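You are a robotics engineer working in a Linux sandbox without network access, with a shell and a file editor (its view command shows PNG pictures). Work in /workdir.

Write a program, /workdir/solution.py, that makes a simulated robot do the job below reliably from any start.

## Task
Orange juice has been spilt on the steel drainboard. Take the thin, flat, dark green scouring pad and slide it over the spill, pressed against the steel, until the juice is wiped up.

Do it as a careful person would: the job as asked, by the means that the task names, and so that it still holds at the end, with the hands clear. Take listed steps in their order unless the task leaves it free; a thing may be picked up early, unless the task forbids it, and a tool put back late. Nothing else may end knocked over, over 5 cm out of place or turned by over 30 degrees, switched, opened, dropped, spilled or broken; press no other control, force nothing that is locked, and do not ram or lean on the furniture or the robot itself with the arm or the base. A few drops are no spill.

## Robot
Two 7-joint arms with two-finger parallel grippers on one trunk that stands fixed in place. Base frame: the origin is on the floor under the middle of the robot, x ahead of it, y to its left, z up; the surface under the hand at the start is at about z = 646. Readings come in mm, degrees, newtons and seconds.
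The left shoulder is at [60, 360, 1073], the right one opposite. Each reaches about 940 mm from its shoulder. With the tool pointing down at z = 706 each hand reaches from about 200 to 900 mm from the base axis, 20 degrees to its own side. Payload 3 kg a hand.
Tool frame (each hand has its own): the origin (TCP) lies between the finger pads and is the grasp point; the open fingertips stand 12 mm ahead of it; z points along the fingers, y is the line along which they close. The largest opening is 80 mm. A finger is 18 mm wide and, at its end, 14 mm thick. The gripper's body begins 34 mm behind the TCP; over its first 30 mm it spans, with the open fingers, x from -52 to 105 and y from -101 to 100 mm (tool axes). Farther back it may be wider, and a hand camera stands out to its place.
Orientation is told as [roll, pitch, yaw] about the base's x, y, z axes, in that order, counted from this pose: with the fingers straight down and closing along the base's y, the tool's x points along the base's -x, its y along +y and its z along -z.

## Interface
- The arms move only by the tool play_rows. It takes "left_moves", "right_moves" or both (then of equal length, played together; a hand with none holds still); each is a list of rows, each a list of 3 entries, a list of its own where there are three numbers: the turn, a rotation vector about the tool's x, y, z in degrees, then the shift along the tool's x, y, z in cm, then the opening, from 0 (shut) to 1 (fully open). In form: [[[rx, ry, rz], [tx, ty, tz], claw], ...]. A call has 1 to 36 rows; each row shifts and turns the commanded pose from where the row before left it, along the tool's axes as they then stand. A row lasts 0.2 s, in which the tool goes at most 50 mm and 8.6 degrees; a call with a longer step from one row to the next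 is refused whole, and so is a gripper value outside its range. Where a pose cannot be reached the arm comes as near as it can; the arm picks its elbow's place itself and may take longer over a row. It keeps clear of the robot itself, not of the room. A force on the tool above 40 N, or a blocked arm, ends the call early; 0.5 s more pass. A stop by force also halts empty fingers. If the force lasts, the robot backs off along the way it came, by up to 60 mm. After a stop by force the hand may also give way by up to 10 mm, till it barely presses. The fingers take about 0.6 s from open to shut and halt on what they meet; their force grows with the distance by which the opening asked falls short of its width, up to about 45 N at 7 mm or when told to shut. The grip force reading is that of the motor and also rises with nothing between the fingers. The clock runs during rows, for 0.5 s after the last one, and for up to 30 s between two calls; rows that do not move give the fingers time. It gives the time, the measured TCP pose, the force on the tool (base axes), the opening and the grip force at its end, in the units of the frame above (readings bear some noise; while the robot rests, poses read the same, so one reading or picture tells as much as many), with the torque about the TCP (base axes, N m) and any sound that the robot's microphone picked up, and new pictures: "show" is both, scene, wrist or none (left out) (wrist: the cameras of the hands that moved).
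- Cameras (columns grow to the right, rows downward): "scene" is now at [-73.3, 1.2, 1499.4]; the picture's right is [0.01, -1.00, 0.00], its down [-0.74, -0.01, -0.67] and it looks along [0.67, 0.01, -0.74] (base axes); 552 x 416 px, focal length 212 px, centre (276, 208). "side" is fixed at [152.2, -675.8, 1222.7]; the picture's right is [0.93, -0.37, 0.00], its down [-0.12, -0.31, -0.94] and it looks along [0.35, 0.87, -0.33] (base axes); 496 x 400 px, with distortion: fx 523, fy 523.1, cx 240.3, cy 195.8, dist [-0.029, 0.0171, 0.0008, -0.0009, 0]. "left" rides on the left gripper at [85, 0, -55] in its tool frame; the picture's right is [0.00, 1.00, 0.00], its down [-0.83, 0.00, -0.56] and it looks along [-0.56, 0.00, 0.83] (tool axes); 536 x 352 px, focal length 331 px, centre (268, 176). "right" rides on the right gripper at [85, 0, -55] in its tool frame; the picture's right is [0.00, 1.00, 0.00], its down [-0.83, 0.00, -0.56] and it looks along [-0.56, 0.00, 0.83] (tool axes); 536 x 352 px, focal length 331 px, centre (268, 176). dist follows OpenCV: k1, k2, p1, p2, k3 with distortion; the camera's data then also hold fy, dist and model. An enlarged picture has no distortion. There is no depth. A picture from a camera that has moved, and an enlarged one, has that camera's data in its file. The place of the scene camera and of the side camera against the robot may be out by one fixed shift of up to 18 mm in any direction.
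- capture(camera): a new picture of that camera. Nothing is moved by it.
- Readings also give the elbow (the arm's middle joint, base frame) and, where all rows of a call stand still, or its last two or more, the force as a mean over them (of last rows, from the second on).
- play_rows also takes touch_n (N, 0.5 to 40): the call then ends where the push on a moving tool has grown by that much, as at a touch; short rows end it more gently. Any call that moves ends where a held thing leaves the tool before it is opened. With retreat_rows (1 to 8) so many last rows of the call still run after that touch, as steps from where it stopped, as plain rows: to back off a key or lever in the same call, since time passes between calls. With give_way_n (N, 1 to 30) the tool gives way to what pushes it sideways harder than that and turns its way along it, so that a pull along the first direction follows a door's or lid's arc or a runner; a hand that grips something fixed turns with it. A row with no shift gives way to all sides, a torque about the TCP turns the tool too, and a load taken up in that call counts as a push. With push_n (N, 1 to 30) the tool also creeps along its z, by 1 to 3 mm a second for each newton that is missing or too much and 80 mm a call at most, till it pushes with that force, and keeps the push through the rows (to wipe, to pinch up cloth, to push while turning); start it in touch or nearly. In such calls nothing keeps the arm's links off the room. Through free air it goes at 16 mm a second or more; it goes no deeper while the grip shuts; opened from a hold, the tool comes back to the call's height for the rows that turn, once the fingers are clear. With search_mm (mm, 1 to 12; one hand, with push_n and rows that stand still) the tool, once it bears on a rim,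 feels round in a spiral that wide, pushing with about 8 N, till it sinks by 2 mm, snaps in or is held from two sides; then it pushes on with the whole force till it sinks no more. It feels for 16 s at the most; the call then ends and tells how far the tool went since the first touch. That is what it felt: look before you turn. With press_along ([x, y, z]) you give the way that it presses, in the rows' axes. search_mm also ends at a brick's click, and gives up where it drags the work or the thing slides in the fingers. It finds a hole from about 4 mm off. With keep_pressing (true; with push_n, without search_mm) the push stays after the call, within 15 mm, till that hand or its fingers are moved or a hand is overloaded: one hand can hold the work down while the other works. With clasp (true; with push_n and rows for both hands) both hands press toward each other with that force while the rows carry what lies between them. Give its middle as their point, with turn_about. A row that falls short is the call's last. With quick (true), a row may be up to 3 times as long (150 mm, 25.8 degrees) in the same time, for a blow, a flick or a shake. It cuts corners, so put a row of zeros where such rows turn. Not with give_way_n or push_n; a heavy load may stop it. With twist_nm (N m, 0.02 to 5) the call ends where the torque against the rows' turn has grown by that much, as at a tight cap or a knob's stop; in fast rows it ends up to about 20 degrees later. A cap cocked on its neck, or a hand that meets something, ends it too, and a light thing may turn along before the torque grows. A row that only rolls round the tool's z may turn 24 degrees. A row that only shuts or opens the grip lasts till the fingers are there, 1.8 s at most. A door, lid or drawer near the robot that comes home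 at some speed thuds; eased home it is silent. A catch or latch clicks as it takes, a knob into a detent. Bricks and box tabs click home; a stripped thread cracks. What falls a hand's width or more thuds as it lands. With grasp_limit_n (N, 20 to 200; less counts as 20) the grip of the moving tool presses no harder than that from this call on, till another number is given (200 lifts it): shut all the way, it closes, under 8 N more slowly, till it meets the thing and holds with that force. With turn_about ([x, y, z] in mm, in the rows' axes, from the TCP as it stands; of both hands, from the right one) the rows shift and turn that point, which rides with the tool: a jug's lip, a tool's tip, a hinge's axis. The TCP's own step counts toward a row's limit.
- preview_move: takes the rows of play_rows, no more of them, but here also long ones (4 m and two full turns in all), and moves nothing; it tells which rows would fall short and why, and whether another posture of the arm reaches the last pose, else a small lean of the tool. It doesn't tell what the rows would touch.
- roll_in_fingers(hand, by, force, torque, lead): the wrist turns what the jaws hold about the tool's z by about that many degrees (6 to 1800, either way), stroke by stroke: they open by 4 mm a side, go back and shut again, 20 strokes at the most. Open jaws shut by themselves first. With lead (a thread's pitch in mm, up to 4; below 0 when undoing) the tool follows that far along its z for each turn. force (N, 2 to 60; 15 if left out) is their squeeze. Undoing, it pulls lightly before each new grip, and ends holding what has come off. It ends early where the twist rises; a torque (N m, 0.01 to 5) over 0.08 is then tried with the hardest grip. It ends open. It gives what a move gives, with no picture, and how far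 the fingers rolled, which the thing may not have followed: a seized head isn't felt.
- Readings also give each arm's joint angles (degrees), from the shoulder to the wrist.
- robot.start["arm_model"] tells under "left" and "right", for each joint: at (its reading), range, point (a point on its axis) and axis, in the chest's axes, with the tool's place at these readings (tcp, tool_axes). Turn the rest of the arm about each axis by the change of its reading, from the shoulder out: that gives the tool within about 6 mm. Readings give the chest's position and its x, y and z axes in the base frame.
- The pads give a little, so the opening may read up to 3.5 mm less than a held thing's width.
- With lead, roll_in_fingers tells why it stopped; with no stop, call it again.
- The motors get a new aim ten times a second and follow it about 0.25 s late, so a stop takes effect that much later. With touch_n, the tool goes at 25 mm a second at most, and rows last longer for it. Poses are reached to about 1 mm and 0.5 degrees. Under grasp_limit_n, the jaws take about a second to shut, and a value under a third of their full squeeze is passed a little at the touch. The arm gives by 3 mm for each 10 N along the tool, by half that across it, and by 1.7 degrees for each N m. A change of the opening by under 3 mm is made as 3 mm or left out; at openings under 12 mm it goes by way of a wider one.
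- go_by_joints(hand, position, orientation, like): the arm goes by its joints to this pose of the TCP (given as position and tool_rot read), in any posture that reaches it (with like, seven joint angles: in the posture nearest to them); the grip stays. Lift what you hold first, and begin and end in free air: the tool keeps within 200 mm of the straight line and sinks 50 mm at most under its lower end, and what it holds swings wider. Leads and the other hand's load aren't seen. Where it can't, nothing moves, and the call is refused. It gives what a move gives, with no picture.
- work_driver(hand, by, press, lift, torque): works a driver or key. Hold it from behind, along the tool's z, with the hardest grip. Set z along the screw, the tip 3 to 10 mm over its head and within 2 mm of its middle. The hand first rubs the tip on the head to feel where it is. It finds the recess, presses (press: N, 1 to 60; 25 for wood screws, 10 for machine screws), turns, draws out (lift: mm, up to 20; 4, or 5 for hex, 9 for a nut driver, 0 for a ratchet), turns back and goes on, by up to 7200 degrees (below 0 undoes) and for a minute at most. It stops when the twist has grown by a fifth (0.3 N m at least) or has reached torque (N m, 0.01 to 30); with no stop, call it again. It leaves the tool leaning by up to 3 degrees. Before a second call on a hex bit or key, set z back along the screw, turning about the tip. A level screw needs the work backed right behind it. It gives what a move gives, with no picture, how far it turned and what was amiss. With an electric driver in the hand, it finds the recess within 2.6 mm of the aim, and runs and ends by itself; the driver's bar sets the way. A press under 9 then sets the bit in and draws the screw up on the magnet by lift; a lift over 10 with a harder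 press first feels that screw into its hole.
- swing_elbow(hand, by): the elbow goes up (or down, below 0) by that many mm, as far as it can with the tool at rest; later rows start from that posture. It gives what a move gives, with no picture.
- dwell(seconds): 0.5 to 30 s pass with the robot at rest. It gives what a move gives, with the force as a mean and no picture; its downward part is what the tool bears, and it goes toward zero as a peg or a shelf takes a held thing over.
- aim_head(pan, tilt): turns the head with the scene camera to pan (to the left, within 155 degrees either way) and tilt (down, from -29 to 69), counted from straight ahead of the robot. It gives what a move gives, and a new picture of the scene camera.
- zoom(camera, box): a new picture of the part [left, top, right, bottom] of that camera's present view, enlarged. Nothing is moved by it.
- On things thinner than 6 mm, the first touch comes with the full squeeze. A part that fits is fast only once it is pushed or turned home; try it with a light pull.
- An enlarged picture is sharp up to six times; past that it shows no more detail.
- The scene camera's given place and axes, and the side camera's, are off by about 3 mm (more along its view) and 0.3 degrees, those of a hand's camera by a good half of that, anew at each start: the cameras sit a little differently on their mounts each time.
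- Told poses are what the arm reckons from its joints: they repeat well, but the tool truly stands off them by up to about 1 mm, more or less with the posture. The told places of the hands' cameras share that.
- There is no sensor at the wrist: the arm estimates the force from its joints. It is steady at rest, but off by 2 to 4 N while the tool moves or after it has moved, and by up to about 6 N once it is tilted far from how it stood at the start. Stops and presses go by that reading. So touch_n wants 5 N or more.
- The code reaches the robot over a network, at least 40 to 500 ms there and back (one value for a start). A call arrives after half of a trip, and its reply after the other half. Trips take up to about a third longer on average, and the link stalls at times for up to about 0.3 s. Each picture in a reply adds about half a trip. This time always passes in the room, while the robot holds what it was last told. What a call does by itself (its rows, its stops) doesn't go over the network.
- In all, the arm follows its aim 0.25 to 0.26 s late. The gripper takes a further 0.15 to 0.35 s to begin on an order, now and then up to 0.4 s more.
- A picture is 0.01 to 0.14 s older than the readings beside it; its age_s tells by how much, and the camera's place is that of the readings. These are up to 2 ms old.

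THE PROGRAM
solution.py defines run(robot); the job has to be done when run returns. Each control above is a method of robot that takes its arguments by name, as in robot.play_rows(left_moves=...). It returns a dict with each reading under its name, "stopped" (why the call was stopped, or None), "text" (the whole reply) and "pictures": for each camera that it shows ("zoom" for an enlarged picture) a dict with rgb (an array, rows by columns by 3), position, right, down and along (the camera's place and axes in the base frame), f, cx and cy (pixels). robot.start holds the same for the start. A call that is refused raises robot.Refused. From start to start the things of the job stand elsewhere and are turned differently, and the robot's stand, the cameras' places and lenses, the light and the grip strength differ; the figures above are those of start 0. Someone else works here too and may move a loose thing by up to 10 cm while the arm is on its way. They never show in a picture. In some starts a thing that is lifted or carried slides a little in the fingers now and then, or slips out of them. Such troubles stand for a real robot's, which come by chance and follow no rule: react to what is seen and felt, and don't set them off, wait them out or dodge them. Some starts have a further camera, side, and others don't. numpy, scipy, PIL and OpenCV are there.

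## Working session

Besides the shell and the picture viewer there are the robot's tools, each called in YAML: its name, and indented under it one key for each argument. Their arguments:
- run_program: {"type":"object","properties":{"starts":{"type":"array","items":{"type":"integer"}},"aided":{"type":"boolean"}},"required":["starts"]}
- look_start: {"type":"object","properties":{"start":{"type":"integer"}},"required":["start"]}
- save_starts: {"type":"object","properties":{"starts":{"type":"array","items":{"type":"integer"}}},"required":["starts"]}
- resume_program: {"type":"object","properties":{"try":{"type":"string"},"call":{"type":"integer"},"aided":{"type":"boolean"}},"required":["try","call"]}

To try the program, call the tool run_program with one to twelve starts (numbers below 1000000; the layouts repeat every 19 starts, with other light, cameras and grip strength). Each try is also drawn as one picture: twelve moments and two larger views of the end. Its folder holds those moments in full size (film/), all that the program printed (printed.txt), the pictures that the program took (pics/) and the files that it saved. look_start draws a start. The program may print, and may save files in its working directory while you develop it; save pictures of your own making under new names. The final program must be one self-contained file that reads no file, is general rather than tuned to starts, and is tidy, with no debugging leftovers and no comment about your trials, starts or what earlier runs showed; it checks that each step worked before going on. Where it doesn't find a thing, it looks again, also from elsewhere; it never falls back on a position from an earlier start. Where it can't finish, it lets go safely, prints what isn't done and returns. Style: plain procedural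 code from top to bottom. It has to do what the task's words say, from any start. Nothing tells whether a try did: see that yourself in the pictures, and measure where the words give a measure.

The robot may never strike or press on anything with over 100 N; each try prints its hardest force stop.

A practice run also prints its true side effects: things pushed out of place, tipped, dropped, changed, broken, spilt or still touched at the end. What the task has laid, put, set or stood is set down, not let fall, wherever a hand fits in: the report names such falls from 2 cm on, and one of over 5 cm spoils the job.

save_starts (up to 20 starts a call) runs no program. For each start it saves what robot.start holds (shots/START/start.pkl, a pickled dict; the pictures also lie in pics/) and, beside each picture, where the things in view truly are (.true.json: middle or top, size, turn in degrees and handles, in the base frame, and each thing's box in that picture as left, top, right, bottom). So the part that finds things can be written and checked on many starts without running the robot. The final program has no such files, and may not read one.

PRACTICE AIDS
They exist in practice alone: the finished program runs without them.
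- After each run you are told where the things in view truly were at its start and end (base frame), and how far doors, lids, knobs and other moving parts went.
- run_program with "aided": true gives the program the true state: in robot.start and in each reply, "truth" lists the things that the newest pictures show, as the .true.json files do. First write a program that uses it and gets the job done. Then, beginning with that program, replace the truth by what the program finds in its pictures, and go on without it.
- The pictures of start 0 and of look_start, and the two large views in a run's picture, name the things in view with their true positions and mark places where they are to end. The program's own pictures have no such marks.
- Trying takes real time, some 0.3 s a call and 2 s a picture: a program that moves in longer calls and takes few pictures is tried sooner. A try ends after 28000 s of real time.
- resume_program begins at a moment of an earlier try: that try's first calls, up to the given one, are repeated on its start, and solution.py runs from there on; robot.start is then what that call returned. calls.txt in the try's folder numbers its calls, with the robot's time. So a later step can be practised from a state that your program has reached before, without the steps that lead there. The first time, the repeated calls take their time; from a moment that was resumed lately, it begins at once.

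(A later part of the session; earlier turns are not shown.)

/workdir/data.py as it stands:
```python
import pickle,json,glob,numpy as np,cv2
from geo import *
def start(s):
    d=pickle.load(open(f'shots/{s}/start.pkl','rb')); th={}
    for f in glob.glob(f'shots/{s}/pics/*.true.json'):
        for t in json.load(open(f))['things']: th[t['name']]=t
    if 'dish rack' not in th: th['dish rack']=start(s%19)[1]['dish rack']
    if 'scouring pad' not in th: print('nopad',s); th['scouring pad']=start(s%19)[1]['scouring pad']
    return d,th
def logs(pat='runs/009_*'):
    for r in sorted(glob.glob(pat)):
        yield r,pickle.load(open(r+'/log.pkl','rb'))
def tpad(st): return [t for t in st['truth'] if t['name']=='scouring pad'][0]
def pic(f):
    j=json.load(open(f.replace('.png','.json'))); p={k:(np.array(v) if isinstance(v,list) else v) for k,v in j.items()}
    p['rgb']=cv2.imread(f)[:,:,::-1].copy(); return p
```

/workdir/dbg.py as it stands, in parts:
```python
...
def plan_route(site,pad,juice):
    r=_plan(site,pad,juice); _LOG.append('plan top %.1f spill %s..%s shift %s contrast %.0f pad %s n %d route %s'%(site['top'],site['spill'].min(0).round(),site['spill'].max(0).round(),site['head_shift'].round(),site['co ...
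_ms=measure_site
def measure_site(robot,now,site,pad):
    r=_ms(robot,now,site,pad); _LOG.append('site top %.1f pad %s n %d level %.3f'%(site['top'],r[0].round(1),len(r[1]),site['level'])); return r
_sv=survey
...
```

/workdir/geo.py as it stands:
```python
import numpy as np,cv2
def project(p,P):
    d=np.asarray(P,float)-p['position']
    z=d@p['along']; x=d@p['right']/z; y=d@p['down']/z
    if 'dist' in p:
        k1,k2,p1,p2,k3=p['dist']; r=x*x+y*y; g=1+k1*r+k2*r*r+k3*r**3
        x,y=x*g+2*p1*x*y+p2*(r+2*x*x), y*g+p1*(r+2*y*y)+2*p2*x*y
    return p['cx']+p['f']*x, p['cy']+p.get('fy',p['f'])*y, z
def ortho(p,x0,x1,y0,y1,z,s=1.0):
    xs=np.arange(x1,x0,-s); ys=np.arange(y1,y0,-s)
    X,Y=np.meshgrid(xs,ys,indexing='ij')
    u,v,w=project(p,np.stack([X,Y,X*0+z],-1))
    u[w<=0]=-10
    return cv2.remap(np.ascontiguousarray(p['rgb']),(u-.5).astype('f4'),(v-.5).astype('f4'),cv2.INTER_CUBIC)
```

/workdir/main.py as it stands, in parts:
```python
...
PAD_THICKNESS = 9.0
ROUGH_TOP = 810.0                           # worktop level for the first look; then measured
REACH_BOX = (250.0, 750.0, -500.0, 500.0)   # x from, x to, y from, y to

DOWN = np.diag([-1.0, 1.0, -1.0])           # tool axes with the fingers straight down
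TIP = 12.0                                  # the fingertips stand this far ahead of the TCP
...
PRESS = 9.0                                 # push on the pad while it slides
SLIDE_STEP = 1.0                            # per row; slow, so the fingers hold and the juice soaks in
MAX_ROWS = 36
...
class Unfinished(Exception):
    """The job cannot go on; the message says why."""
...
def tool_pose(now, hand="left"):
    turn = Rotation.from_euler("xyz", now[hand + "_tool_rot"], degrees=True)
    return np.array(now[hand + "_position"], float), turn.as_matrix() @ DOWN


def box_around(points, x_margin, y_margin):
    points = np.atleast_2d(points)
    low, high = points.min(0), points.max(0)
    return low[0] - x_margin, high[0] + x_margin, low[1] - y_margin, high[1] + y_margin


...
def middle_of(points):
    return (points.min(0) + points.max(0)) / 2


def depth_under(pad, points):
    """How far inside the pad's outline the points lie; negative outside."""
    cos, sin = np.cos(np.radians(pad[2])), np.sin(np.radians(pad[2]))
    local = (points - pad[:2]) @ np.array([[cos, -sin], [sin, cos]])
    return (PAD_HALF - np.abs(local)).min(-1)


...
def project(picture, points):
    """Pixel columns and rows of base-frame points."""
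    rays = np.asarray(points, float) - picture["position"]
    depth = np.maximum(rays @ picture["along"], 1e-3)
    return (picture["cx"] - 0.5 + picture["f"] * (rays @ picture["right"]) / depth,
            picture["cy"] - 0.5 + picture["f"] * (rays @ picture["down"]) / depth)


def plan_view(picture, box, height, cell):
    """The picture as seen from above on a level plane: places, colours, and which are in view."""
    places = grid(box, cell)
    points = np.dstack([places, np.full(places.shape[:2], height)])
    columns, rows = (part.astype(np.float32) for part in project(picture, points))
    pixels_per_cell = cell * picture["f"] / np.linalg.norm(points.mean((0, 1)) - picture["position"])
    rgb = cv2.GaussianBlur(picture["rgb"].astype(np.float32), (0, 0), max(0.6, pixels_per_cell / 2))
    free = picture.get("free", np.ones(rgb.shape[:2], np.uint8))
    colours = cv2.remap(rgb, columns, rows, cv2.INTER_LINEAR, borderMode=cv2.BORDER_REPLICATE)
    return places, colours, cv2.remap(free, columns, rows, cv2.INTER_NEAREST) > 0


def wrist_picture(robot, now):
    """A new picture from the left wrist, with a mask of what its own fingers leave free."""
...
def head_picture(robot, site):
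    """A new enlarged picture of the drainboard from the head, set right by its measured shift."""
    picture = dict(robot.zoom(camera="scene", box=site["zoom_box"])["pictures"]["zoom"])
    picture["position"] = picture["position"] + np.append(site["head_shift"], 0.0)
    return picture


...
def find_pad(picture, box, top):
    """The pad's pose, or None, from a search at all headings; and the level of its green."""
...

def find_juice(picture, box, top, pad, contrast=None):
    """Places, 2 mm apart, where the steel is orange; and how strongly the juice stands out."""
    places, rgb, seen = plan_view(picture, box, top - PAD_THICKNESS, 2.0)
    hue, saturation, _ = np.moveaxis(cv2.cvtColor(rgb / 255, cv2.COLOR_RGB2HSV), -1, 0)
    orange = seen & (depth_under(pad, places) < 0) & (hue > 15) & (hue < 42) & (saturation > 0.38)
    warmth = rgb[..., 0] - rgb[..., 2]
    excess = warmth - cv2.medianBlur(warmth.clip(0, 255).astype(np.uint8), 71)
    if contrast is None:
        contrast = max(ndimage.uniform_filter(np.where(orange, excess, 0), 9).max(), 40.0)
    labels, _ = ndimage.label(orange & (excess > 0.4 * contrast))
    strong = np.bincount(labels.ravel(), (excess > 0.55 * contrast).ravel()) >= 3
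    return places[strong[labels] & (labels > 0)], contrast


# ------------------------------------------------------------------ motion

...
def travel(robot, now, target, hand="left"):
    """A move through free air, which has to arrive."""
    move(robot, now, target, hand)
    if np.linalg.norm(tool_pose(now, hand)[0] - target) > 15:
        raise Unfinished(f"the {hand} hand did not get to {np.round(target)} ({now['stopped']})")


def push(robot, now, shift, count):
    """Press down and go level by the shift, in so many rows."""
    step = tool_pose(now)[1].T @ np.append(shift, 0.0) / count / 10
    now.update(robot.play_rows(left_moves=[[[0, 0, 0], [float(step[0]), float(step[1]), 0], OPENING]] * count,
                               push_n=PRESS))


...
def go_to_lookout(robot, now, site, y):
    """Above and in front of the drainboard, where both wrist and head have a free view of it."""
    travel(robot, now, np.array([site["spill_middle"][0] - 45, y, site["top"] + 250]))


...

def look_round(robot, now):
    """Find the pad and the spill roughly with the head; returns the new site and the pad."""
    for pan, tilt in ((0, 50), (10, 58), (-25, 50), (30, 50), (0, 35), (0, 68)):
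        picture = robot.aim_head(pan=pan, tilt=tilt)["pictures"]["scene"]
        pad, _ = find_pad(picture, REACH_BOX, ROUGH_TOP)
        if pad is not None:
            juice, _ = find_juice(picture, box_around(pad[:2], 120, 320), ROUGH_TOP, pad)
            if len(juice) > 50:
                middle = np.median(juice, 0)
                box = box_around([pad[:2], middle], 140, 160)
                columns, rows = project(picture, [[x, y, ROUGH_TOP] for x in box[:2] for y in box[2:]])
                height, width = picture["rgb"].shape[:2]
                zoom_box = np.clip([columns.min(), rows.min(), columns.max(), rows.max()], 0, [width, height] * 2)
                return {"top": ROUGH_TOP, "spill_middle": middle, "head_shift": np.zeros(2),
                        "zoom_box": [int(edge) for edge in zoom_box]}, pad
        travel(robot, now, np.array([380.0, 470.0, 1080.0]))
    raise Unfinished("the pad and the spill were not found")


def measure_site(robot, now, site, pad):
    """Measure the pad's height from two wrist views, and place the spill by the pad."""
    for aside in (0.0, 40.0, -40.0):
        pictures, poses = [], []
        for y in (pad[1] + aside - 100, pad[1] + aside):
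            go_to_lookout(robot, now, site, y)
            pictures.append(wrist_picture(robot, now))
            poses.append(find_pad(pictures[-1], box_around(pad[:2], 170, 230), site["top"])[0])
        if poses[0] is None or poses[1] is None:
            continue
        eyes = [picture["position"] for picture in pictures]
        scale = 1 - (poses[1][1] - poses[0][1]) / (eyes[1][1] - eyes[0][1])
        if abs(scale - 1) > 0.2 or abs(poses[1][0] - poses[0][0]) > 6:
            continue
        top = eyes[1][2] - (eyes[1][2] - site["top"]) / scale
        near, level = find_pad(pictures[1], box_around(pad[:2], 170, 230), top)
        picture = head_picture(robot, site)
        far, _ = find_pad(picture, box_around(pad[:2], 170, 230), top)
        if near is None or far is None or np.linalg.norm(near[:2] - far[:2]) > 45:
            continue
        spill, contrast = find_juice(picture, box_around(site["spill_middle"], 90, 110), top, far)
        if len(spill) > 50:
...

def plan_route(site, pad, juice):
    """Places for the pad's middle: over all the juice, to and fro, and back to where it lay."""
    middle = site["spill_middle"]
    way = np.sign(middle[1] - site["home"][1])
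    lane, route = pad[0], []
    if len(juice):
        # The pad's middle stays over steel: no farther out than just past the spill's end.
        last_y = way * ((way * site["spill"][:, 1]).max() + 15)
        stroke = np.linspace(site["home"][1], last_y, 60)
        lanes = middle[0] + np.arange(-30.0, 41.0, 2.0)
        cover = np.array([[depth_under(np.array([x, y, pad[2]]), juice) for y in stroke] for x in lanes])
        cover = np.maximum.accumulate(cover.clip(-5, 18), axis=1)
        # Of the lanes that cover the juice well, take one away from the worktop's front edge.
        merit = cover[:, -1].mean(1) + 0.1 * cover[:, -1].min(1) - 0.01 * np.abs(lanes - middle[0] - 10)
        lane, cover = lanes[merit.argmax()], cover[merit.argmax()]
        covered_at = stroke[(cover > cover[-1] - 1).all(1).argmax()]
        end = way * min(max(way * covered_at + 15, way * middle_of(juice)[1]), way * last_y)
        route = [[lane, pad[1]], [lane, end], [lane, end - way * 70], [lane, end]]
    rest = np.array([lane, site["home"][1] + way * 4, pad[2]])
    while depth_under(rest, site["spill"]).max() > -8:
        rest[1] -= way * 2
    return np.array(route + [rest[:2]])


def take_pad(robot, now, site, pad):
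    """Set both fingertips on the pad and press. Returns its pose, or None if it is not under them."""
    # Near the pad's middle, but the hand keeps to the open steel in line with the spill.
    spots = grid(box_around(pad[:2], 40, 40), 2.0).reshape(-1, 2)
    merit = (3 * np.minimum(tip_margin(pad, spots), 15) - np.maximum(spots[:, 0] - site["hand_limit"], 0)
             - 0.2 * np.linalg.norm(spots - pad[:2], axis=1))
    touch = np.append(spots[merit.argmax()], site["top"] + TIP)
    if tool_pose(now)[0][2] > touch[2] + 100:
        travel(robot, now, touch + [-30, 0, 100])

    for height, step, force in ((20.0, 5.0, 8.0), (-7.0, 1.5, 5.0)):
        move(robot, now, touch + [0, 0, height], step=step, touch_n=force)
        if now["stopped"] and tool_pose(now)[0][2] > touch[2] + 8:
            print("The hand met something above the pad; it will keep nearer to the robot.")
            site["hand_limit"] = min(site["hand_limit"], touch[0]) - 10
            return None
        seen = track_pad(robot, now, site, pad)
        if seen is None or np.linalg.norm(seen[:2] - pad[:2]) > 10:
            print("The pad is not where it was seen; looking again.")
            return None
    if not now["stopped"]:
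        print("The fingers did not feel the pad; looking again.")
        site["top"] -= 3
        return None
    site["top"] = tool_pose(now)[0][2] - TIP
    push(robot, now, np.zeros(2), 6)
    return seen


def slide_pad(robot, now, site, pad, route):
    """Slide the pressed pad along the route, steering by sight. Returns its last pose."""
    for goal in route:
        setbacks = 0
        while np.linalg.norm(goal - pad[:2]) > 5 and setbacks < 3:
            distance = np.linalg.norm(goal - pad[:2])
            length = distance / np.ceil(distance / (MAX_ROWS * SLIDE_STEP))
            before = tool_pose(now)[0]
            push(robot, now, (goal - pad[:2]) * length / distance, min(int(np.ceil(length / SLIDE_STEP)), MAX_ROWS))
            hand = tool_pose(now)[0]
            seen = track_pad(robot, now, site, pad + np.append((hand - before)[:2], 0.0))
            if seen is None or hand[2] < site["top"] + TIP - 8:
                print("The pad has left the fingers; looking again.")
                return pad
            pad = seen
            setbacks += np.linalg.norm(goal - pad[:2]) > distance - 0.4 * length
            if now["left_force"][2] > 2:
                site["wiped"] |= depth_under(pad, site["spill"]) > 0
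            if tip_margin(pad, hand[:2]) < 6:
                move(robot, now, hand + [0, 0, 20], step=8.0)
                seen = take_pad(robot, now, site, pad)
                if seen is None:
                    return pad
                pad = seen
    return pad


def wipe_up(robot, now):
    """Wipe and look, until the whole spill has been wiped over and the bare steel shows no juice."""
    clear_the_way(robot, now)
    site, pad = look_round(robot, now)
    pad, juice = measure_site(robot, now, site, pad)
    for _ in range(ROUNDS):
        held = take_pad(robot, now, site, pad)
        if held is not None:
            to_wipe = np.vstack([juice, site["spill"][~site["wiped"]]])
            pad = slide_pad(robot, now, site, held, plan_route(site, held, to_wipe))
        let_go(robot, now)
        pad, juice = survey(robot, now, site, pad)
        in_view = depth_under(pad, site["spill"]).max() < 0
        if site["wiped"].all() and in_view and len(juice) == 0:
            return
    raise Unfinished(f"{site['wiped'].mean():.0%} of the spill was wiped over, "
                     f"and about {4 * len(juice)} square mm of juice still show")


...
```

```bash
cd /workdir && cat > t4.py <<'E'
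from data import *
import main as M,sys
from scipy import ndimage
np.set_printoptions(suppress=True,precision=2,linewidth=200)
def score(p,box,top,pad):
    places,rgb,seen=M.plan_view(p,box,top-9,2.0)
    level=((rgb+1)/258)**2.2
    light=np.log(level/(1-level))/2.2
    depth=M.depth_under(pad,places)
    bare=seen&(depth<0)
    steel=np.median(light[bare&(depth>-40)],0)
    r,g,b=np.moveaxis(light-steel,-1,0)
    return places,np.where(bare,np.minimum.reduce([r/.8,(r-g)/.33,(r-b)/.7]),0),rgb
if __name__=='__main__':
    A=[];ims=[]
    for s in range(79):
        d,th=start(s); p=d['pictures']['scene']; k=np.array(th['dish rack']['centre'])
        pad,_=M.find_pad(p,M.REACH_BOX,810)
        e=pad[:2]-th['scouring pad']['centre'][:2]
        pl,sc,rgb=score(p,M.box_around(pad[:2],120,320),810,pad)
        q=pl-e-k[:2]
        ins=(q[...,0]>-287)&(q[...,0]<-199)&(q[...,1]>-161)&(q[...,1]<-48)
        A.append([s,np.percentile(sc[ins],90),(sc[ins]>.5).sum(),sc[~ins].max(),(sc[~ins]>.55).sum()])
    A=np.array(A); print(np.percentile(A,[0,5,50,95,100],axis=0)); print(A[A[:,3]>.45])
    for f in sorted(glob.glob('runs/012*/pics/0[01][179]_[lz]*.png')+glob.glob('runs/012*/pics/010_zoom.png')):
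        s=int(f.split('start')[1].split('/')[0]); th=start(s)[1]; k=np.array(th['dish rack']['centre']); p=pic(f)
        t=np.array(th['scouring pad']['centre'][:2])
        pad,_=M.find_pad(p,M.box_around(t,170,230),809)
        if pad is None: print(f,'nopad'); continue
        e=pad[:2]-t
        pl,sc,rgb=score(p,(k[0]-325+e[0],k[0]-160+e[0],k[1]-205+e[1],k[1]+150+e[1]),809,pad)
        q=pl-e-k[:2]
        ins=(q[...,0]>-280)&(q[...,0]<-206)&(q[...,1]>-154)&(q[...,1]<-55)
        print(f[9:],e,'in %.2f n %d out %.2f'%(np.percentile(sc[ins],80),(sc[ins]>.45).sum(),sc[~ins].max()),q[~ins][sc[~ins].argmax()])
        ims.append(np.hstack([rgb[::-1,::-1,::-1],np.dstack([(sc[::-1,::-1]*200).clip(0,255)]*3)])[:80,:350].astype('u1'))
    while len(ims)%4: ims.append(ims[0]*0)
    cv2.imwrite('/tmp/m.png',np.vstack([np.hstack(ims[i:i+4]) for i in range(0,len(ims),4)]))
E
python3 t4.py
```

```text
[[   0.      0.92  780.      0.12    0.  ]
 [   3.9     0.96  825.5     0.14    0.  ]
 [  39.      1.05  887.      0.22    0.  ]
 [  74.1     1.21  964.1     0.3     0.  ]
 [  78.      1.6  1020.      0.36    0.  ]]
[]
start11/pics/007_left.png [-1.49  0.01] in 1.23 n 825 out 0.37 [-175. -139.]
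start11/pics/009_zoom.png [-12.02  11.5 ] in 1.10 n 823 out 0.37 [-299. -121.]
start11/pics/010_zoom.png [-12.01  11.3 ] in 1.12 n 816 out 0.34 [-301. -129.]
start11/pics/011_zoom.png [-12.13  10.64] in 1.19 n 832 out 0.32 [-309. -127.]
start21/pics/007_left.png [ 0.  -1.5] in 1.08 n 758 out 0.22 [-207.  -27.]
start21/pics/009_zoom.png [-3.95 -9.5 ] in 1.07 n 844 out 0.34 [-289.  -97.]
start21/pics/010_zoom.png [-4.  -9.5] in 1.07 n 842 out 0.28 [-283.  -47.]
start21/pics/011_zoom.png [-4.12 -9.5 ] in 1.05 n 875 out 0.31 [-311.  -91.]
start23/pics/007_left.png [0.69 0.31] in 1.13 n 842 out 0.23 [-211.  -33.]
start23/pics/009_zoom.png [-3.   13.16] in 1.17 n 835 out 0.27 [-171. -161.]
start23/pics/010_zoom.png [-2.95 13.1 ] in 1.19 n 825 out 0.27 [-299. -123.]
start23/pics/011_zoom.png [-2.99 13.06] in 1.19 n 843 out 0.31 [-309. -121.]
start29/pics/007_left.png [-1.5   0.15] in 1.06 n 812 out 0.23 [-213.  -29.]
start29/pics/009_zoom.png [ -7.01 -14.46] in 0.90 n 819 out 0.33 [-303. -119.]
start29/pics/010_zoom.png [ -7.   -14.44] in 1.01 n 830 out 0.30 [-299. -119.]
start29/pics/011_zoom.png [ -7.01 -14.62] in 1.10 n 850 out 0.34 [-309. -105.]
start30/pics/007_left.png [-1.5   0.99] in 1.86 n 1007 out 1.28 [-165. -173.]
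start30/pics/009_zoom.png [-15.55   2.49] in 0.92 n 827 out 0.33 [-309. -121.]
start30/pics/010_zoom.png [-16.    2.5] in 0.78 n 812 out 0.39 [-299. -119.]
start30/pics/011_zoom.png [-15.87   2.5 ] in 1.03 n 834 out 0.35 [-309. -121.]
start34/pics/007_left.png [-3.16 -1.5 ] in 0.78 n 795 out 0.21 [-213.   17.]
start34/pics/009_zoom.png [-9.5  6.5] in 1.14 n 834 out 0.25 [-165. -157.]
start34/pics/010_zoom.png [-9.5  6.5] in 1.06 n 824 out 0.28 [-299. -101.]
start34/pics/011_zoom.png [-9.5  6.5] in 1.17 n 851 out 0.30 [-309.  -19.]
start42/pics/007_left.png [2.5 1. ] in 1.04 n 734 out 0.23 [-219.  -31.]
start42/pics/009_zoom.png [-14.97  -1.46] in 0.97 n 839 out 0.27 [-301. -119.]
start42/pics/010_zoom.png [-15.    -1.41] in 0.95 n 829 out 0.23 [-169. -161.]
start42/pics/011_zoom.png [-15.   -1.5] in 0.93 n 843 out 0.25 [-309.  -93.]
start58/pics/007_left.png [1.   0.77] in 1.02 n 794 out 0.21 [-207.  -27.]
start58/pics/009_zoom.png [-5.42  0.95] in 0.98 n 838 out 0.24 [-307.  -75.]
start58/pics/010_zoom.png [-5.4   0.97] in 0.98 n 832 out 0.25 [-301. -147.]
start58/pics/011_zoom.png [-5.36  0.74] in 0.96 n 874 out 0.28 [-309. -149.]
```

View /tmp/m.png

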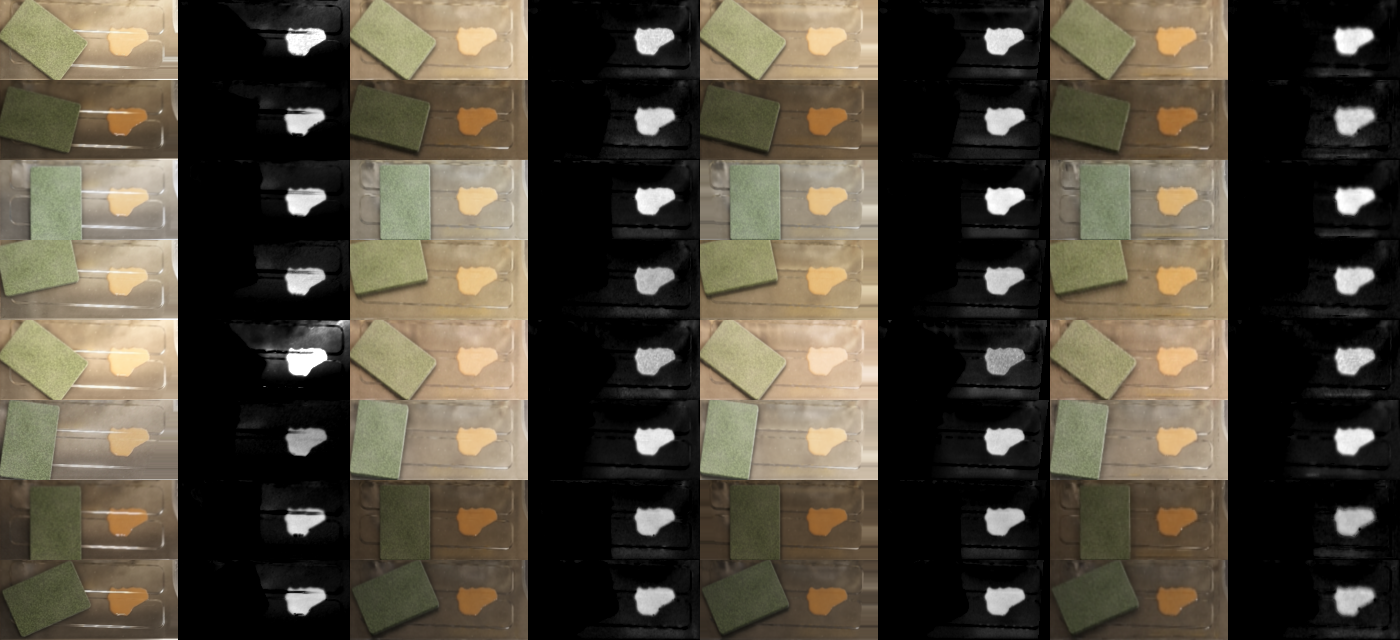

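```bash
cd /workdir && cp main.py main_v1.py && python3 - <<'E'
s=open('main.py').read()
a=s.index('def find_juice('); b=s.index('# ------------------------------------------------------------------ motion')
s=s[:a]+'''def find_juice(picture, box, top, pad):
    """Places, 2 mm apart, that are as much brighter and more orange than the steel as juice is."""
    places, rgb, seen = plan_view(picture, box, top - PAD_THICKNESS, 2.0)
    # With the camera's tone curve undone, differences in light do not depend on the exposure.
    tone = ((rgb + 1) / 258) ** 2.2
    light = np.log(tone / (1 - tone)) / 2.2
    depth = depth_under(pad, places)
    bare = seen & (depth < 0)
    steel = np.median(light[bare & (depth > -40)], 0)
    red, green, blue = np.moveaxis(light - steel, -1, 0)
    likeness = np.minimum.reduce([red / 0.8, (red - green) / 0.33, (red - blue) / 0.7])
    labels, _ = ndimage.label(bare & (likeness > 0.45))
    strong = np.bincount(labels.ravel(), (likeness > 0.58).ravel()) >= 3
    return places[strong[labels] & (labels > 0)]


'''+s[b:]

a=s.index('def look_round('); b=s.index('def plan_route(')
s=s[:a]+'''def look_round(robot, now):
    """Find the pad and the spill roughly with the head; returns the new site and the pad."""
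    for pan, tilt in ((0, 50), (10, 58), (-25, 50), (30, 50), (0, 35), (0, 68)):
        picture = robot.aim_head(pan=pan, tilt=tilt)["pictures"]["scene"]
        pad, _ = find_pad(picture, REACH_BOX, ROUGH_TOP)
        juice = [] if pad is None else find_juice(picture, box_around(pad[:2], 120, 320), ROUGH_TOP, pad)
        if len(juice) > 50:
            middle = np.median(juice, 0)
            box = box_around([pad[:2], middle], 170, 190)
            columns, rows = project(picture, [[x, y, ROUGH_TOP] for x in box[:2] for y in box[2:]])
            height, width = picture["rgb"].shape[:2]
            zoom_box = np.clip([columns.min(), rows.min(), columns.max(), rows.max()], 0, [width, height] * 2)
            site = {"top": ROUGH_TOP, "spill_middle": middle, "head_shift": np.zeros(2),
                    "zoom_box": [int(edge) for edge in zoom_box]}
            site["first_look"] = head_picture(robot, site)
            return site, pad
        travel(robot, now, np.array([380.0, 470.0, 1080.0]))
    raise Unfinished("the pad and the spill were not found")


def measure_site(robot, now, site, pad):
    """Measure the pad's height from two wrist views, and the head camera's shift by the pad."""
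    box = box_around(pad[:2], 170, 230)
    for aside in (0.0, 40.0, -40.0):
        pictures, poses = [], []
        for y in (pad[1] + aside - 100, pad[1] + aside):
            go_to_lookout(robot, now, site, y)
            pictures.append(wrist_picture(robot, now))
            poses.append(find_pad(pictures[-1], box, site["top"])[0])
        if poses[0] is None or poses[1] is None:
            continue
        eyes = [picture["position"] for picture in pictures]
        scale = 1 - (poses[1][1] - poses[0][1]) / (eyes[1][1] - eyes[0][1])
        if abs(scale - 1) > 0.2 or abs(poses[1][0] - poses[0][0]) > 6:
            continue
        top = eyes[1][2] - (eyes[1][2] - site["top"]) / scale
        near, _ = find_pad(pictures[1], box, top)
        far, _ = find_pad(head_picture(robot, site), box, top)
        if near is not None and far is not None and np.linalg.norm(near[:2] - far[:2]) < 45:
            site.update(top=top, head_shift=near[:2] - far[:2])
            return near
    raise Unfinished("the pad could not be measured from close by")


def map_spill(site, pad):
    """Note the whole spill and the pad's own place, as they were before the hand came near."""
    home, _ = find_pad(site["first_look"], box_around(pad[:2], 200, 260), site["top"])
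    box = box_around(site["spill_middle"], 90, 200)
    spill = [] if home is None else find_juice(site["first_look"], box, site["top"], home)
    if len(spill) <= 50:
        raise Unfinished("the spill could not be outlined")
    spill = spill + site["head_shift"]
    site.update(home=home[:2] + site["head_shift"], spill=spill, spill_middle=middle_of(spill),
                wiped=np.zeros(len(spill), bool), hand_limit=middle_of(spill)[0] + 20)


def survey(robot, now, site, pad):
    """Look anew where the pad lies and what juice is to be seen."""
    last = pad
    for aside in (0.0, -110.0, 110.0):
        go_to_lookout(robot, now, site, (site["home"][1] + last[1]) / 2 + aside)
        pad, site["level"] = find_pad(wrist_picture(robot, now), box_around(last[:2], 170, 260), site["top"])
        if pad is not None:
            board = box_around(np.vstack([site["spill"], [site["spill_middle"][0], site["home"][1]]]), 50, 55)
            return pad, find_juice(head_picture(robot, site), board, site["top"], pad)
    raise Unfinished("the pad is no longer to be seen on the drainboard")


'''+s[b:]
s=s.replace("np.arange(-30.0, 41.0, 2.0)","np.arange(-30.0, 31.0, 2.0)")
s=s.replace("((20.0, 5.0, 8.0), (-7.0, 1.5, 5.0))","((22.0, 5.0, 8.0), (-14.0, 1.5, 5.0))")
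s=s.replace('''        site["top"] -= 3
''','''        site["top"] -= 8
''')
s=s.replace('''    pad, juice = measure_site(robot, now, site, pad)
''','''    pad = measure_site(robot, now, site, pad)
    map_spill(site, pad)
    pad, juice = survey(robot, now, site, pad)
''')
open('main.py','w').write(s)
d=open('dbg.py').read()
d=d.replace(" contrast %.0f","").replace("site['contrast'],","")
d=d.replace("""_LOG.append('site top %.1f pad %s n %d level %.3f'%(site['top'],r[0].round(1),len(r[1]),site['level']))""","""_LOG.append('site top %.1f pad %s'%(site['top'],r.round(1)))""")
open('dbg.py','w').write(d)
E
grep -n "def take_pad" -A32 main.py
```

```text
325:def take_pad(robot, now, site, pad):
326-    """Set both fingertips on the pad and press. Returns its pose, or None if it is not under them."""
327-    # Near the pad's middle, but the hand keeps to the open steel in line with the spill.
328-    spots = grid(box_around(pad[:2], 40, 40), 2.0).reshape(-1, 2)
329-    merit = (3 * np.minimum(tip_margin(pad, spots), 15) - np.maximum(spots[:, 0] - site["hand_limit"], 0)
330-             - 0.2 * np.linalg.norm(spots - pad[:2], axis=1))
331-    touch = np.append(spots[merit.argmax()], site["top"] + TIP)
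332-    if tool_pose(now)[0][2] > touch[2] + 100:
333-        travel(robot, now, touch + [-30, 0, 100])
334-
335-    for height, step, force in ((22.0, 5.0, 8.0), (-14.0, 1.5, 5.0)):
336-        move(robot, now, touch + [0, 0, height], step=step, touch_n=force)
337-        if now["stopped"] and tool_pose(now)[0][2] > touch[2] + 8:
338-            print("The hand met something above the pad; it will keep nearer to the robot.")
339-            site["hand_limit"] = min(site["hand_limit"], touch[0]) - 10
340-            return None
341-        seen = track_pad(robot, now, site, pad)
342-        if seen is None or np.linalg.norm(seen[:2] - pad[:2]) > 10:
343-            print("The pad is not where it was seen; looking again.")
344-            return None
345-    if not now["stopped"]:
346-        print("The fingers did not feel the pad; looking again.")
347-        site["top"] -= 8
348-        return None
349-    site["top"] = tool_pose(now)[0][2] - TIP
350-    push(robot, now, np.zeros(2), 6)
351-    return seen
352-
353-
354-def slide_pad(robot, now, site, pad, route):
355-    """Slide the pressed pad along the route, steering by sight. Returns its last pose."""
356-    for goal in route:
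357-        setbacks = 0
```

```bash
cd /workdir && python3 - <<'E'
s=open('main.py').read()
a=s.index('def look_round('); b=s.index('def survey(')
s=s[:a]+'''def look_round(robot, now):
    """Find the pad and outline the spill with the head, before the hand comes near them."""
    for pan, tilt in ((0, 50), (10, 58), (-25, 50), (30, 50), (0, 35), (0, 68)):
        picture = robot.aim_head(pan=pan, tilt=tilt)["pictures"]["scene"]
        rough, _ = find_pad(picture, REACH_BOX, ROUGH_TOP)
        juice = [] if rough is None else find_juice(picture, box_around(rough[:2], 120, 320), ROUGH_TOP, rough)
        # A close enlargement is the sharper one, a wide one the better exposed.
        for margin in (180, 400) if len(juice) > SPILL_CELLS else ():
            middle = np.median(juice, 0)
            site = {"top": ROUGH_TOP, "head_shift": np.zeros(2),
                    "zoom_box": pixel_box(picture, box_around([rough[:2], middle], margin, margin))}
            enlarged = head_picture(robot, site)
            pad, _ = find_pad(enlarged, box_around(rough[:2], 170, 230), ROUGH_TOP)
            spill = [] if pad is None else find_juice(enlarged, box_around(middle, 80, 95), ROUGH_TOP, pad)
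            if len(spill) > max(0.7 * len(juice), SPILL_CELLS):
                site.update(home=pad[:2], spill=spill, spill_middle=middle_of(spill))
                return site, pad
        travel(robot, now, np.array([380.0, 470.0, 1080.0]))
    raise Unfinished("the pad and the spill were not found")


def measure_site(robot, now, site, pad):
    """Measure the pad's height from two wrist views, and set the head's findings right by the pad."""
    box = box_around(pad[:2], 170, 230)
    for aside in (0.0, 40.0, -40.0):
        pictures, poses = [], []
        for y in (pad[1] + aside - 100, pad[1] + aside):
            go_to_lookout(robot, now, site, y)
            pictures.append(wrist_picture(robot, now))
            poses.append(find_pad(pictures[-1], box, ROUGH_TOP)[0])
        if poses[0] is None or poses[1] is None:
            continue
        eyes = [picture["position"] for picture in pictures]
        scale = 1 - (poses[1][1] - poses[0][1]) / (eyes[1][1] - eyes[0][1])
        if abs(scale - 1) > 0.2 or abs(poses[1][0] - poses[0][0]) > 6:
            continue
        top = eyes[1][2] - (eyes[1][2] - ROUGH_TOP) / scale
        from_head = head_picture(robot, site)
        near, far = find_pad(pictures[1], box, top)[0], find_pad(from_head, box, top)[0]
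        if near is None or far is None or np.linalg.norm(near[:2] - far[:2]) > 45:
            continue
        head, shift = from_head["position"], near[:2] - far[:2]
        for name in ("home", "spill", "spill_middle"):
            site[name] = head[:2] + (site[name] - head[:2]) * (head[2] - top) / (head[2] - ROUGH_TOP) + shift
        site.update(top=top, head_shift=shift, wiped=np.zeros(len(site["spill"]), bool),
                    hand_limit=site["spill_middle"][0] + 20)
        return near
    raise Unfinished("the pad could not be measured from close by")


'''+s[b:]
s=s.replace("    map_spill(site, pad)\n","")
s=s.replace('''def plan_view(''','''def pixel_box(picture, box):
    """The part of the picture that shows a box on the worktop: left, top, right, bottom."""
    columns, rows = project(picture, [[x, y, ROUGH_TOP] for x in box[:2] for y in box[2:]])
    height, width = picture["rgb"].shape[:2]
    edges = np.clip([columns.min(), rows.min(), columns.max(), rows.max()], 0, [width, height] * 2)
    return [int(edge) for edge in edges]


def plan_view(''')
s=s.replace('''REACH_BOX = (250.0, 750.0, -500.0, 500.0)   # x from, x to, y from, y to
''','''REACH_BOX = (250.0, 750.0, -500.0, 500.0)   # x from, x to, y from, y to
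SPILL_CELLS = 50                            # fewer cells of 2 by 2 mm are drops, not the spill
''')
s=s.replace('''SLIDE_STEP = 1.0 ''','''SINK = 4.0                                  # the hand's reading sinks this far under that push
SLIDE_STEP = 1.0 ''')
s=s.replace("touch[2] + 8:","touch[2] + 14:")
s=s.replace('''    site["top"] = tool_pose(now)[0][2] - TIP
    push(robot, now, np.zeros(2), 6)
''','''    push(robot, now, np.zeros(2), 8)
    site["top"] = tool_pose(now)[0][2] - TIP + SINK
''')
s=s.replace('hand[2] < site["top"] + TIP - 8','hand[2] < site["top"] + TIP - 2 * SINK')
s=s.replace("(red - blue) / 0.7])","(red - blue) / 0.7, (1 - blue) / 0.5])")
open('main.py','w').write(s)
E
cat > t5.py <<'E'
from data import *
import main as M
np.set_printoptions(suppress=True,precision=1,linewidth=200)
fs=sorted(glob.glob('runs/01[012]*/pics/*zoom.png')+glob.glob('runs/012*/pics/007_left.png'))
for f in fs:
    s=int(f.split('start')[1].split('/')[0]); th=start(s)[1]; k=np.array(th['dish rack']['centre'])[:2]; p=pic(f)
    pad,_=M.find_pad(p,M.box_around(k+[-240,0],170,300),809)
    if pad is None: print(f,'nopad'); continue
    j=M.find_juice(p,M.box_around(k+[-243,-20],100,210),809,pad)-k
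    print(f[5:],pad,len(j),len(j) and (j.min(0),j.max(0)))
E
python3 t5.py
```

```text
010_start5/pics/011_zoom.png [476.3 -37.1 101. ] 306 (array([-259., -172.]), array([-197., -138.]))
010_start5/pics/013_zoom.png [474.5 -50.3 101. ] 104 (array([-241., -170.]), array([-205., -152.]))
010_start5/pics/016_zoom.png [474.5 -64.7 101. ] 0 0
010_start5/pics/018_zoom.png [474.5 -79.5 101. ] 0 0
010_start5/pics/021_zoom.png [474.5 -93.9 101. ] 0 0
010_start5/pics/023_zoom.png [ 474.5 -108.4  101. ] 0 0
010_start5/pics/026_zoom.png [ 474.5 -122.3  100. ] 0 0
010_start5/pics/028_zoom.png [ 474.5 -137.9  100. ] 0 0
010_start5/pics/031_zoom.png [ 475.3 -152.7  100. ] 0 0
010_start5/pics/033_zoom.png [ 475.9 -169.1  101. ] 0 0
010_start5/pics/036_zoom.png [ 475.4 -182.9  100. ] 0 0
010_start5/pics/039_zoom.png [ 474.5 -150.3  100. ] 0 0
010_start5/pics/042_zoom.png [ 474.5 -114.1  100. ] 0 0
010_start5/pics/045_zoom.png [474.5 -80.5 100. ] 0 0
010_start5/pics/048_zoom.png [474.5 -46.1 100. ] 0 0
011_start0/pics/011_zoom.png [460.4  17.   85. ] 839 (array([-271., -152.]), array([-217.,  -72.]))
011_start0/pics/021_zoom.png [436.5 -68.5  86. ] 433 (array([-285., -160.]), array([-207., -124.]))
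011_start0/pics/084_zoom.png [428.5  13.1  86. ] 0 0
011_start4/pics/010_zoom.png [458.5  75.    1. ] 805 (array([-279., -138.]), array([-225.,  -60.]))
011_start4/pics/021_zoom.png [459.9   8.5   1. ] 486 (array([-273., -134.]), array([-229.,  -74.]))
011_start4/pics/034_zoom.png [459.8   8.5   1. ] 477 (array([-273., -134.]), array([-229.,  -74.]))
011_start4/pics/091_zoom.png [474.5  72.5   1. ] 0 0
012_start11/pics/007_left.png [476.   96.5  53. ] 824 (array([-273., -146.]), array([-217.,  -64.]))
012_start11/pics/009_zoom.png [465.  108.5  53. ] 821 (array([-283., -130.]), array([-227.,  -52.]))
012_start11/pics/010_zoom.png [464.6 108.5  53. ] 817 (array([-283., -130.]), array([-229.,  -52.]))
012_start11/pics/011_zoom.png [465.  108.5  53. ] 839 (array([-283., -130.]), array([-227.,  -52.]))
012_start21/pics/007_left.png [427.3 103.   76. ] 758 (array([-271., -146.]), array([-217.,  -64.]))
012_start21/pics/009_zoom.png [424.3  95.   76. ] 851 (array([-275., -154.]), array([-219.,  -74.]))
012_start21/pics/010_zoom.png [423.5  95.3  76. ] 848 (array([-275., -154.]), array([-219.,  -72.]))
012_start21/pics/011_zoom.png [423.1  95.   75. ] 886 (array([-275., -154.]), array([-219.,  -72.]))
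012_start23/pics/007_left.png [468.7  71.    0. ] 799 (array([-271., -146.]), array([-215.,  -64.]))
012_start23/pics/009_zoom.png [465.   84.5   1. ] 839 (array([-273., -130.]), array([-219.,  -50.]))
012_start23/pics/010_zoom.png [465.   84.5   1. ] 834 (array([-273., -130.]), array([-219.,  -52.]))
012_start23/pics/011_zoom.png [465.   84.5   0. ] 841 (array([-273., -130.]), array([-219.,  -50.]))
012_start29/pics/007_left.png [506.5 107.5 102. ] 772 (array([-271., -144.]), array([-217.,  -64.]))
012_start29/pics/009_zoom.png [501.  94. 102.] 824 (array([-277., -156.]), array([-223.,  -78.]))
012_start29/pics/010_zoom.png [501.  94. 102.] 825 (array([-277., -156.]), array([-221.,  -78.]))
012_start29/pics/011_zoom.png [501.  94. 102.] 838 (array([-277., -156.]), array([-221.,  -78.]))
012_start30/pics/007_left.png [475.6  97.9  53. ] 1817 (array([-273., -196.]), array([-145.,  -22.]))
012_start30/pics/009_zoom.png [461.  99.  53.] 827 (array([-285., -142.]), array([-231.,  -62.]))
012_start30/pics/010_zoom.png [461.  99.  53.] 808 (array([-285., -140.]), array([-233.,  -62.]))
012_start30/pics/011_zoom.png [461.  99.  53.] 836 (array([-287., -142.]), array([-231.,  -62.]))
012_start34/pics/007_left.png [471.8  72.8 172. ] 810 (array([-275., -148.]), array([-219.,  -68.]))
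012_start34/pics/009_zoom.png [465.  81. 172.] 846 (array([-281., -136.]), array([-225.,  -56.]))
012_start34/pics/010_zoom.png [465.   80.9 172. ] 834 (array([-281., -136.]), array([-225.,  -56.]))
012_start34/pics/011_zoom.png [465.1  80.8 172. ] 856 (array([-281., -136.]), array([-225.,  -56.]))
012_start42/pics/007_left.png [470.5  72.5   0. ] 734 (array([-269., -144.]), array([-215.,  -62.]))
012_start42/pics/009_zoom.png [453.   70.5   0. ] 824 (array([-287., -144.]), array([-231.,  -66.]))
012_start42/pics/010_zoom.png [453.   70.4   0. ] 818 (array([-287., -144.]), array([-231.,  -66.]))
012_start42/pics/011_zoom.png [453.   70.4   0. ] 829 (array([-287., -144.]), array([-231.,  -66.]))
012_start58/pics/007_left.png [480.  140.6 114. ] 768 (array([-269., -144.]), array([-215.,  -64.]))
012_start58/pics/009_zoom.png [474.4 141.  113. ] 846 (array([-275., -142.]), array([-221.,  -62.]))
012_start58/pics/010_zoom.png [474.5 141.  113. ] 833 (array([-275., -142.]), array([-221.,  -62.]))
012_start58/pics/011_zoom.png [474.3 140.8 113. ] 862 (array([-277., -142.]), array([-219.,  -62.]))
```

```bash
cd /workdir && python3 - <<'E'
s=open('main.py').read()
s=s.replace("if len(spill) > max(0.7 * len(juice), SPILL_CELLS):","if 0.7 < len(spill) / len(juice) < 1.4:")
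open('main.py','w').write(s)
E
cat main.py dbg.py > solution.py; python3 -c "import solution"
```

```text
(no output)
```

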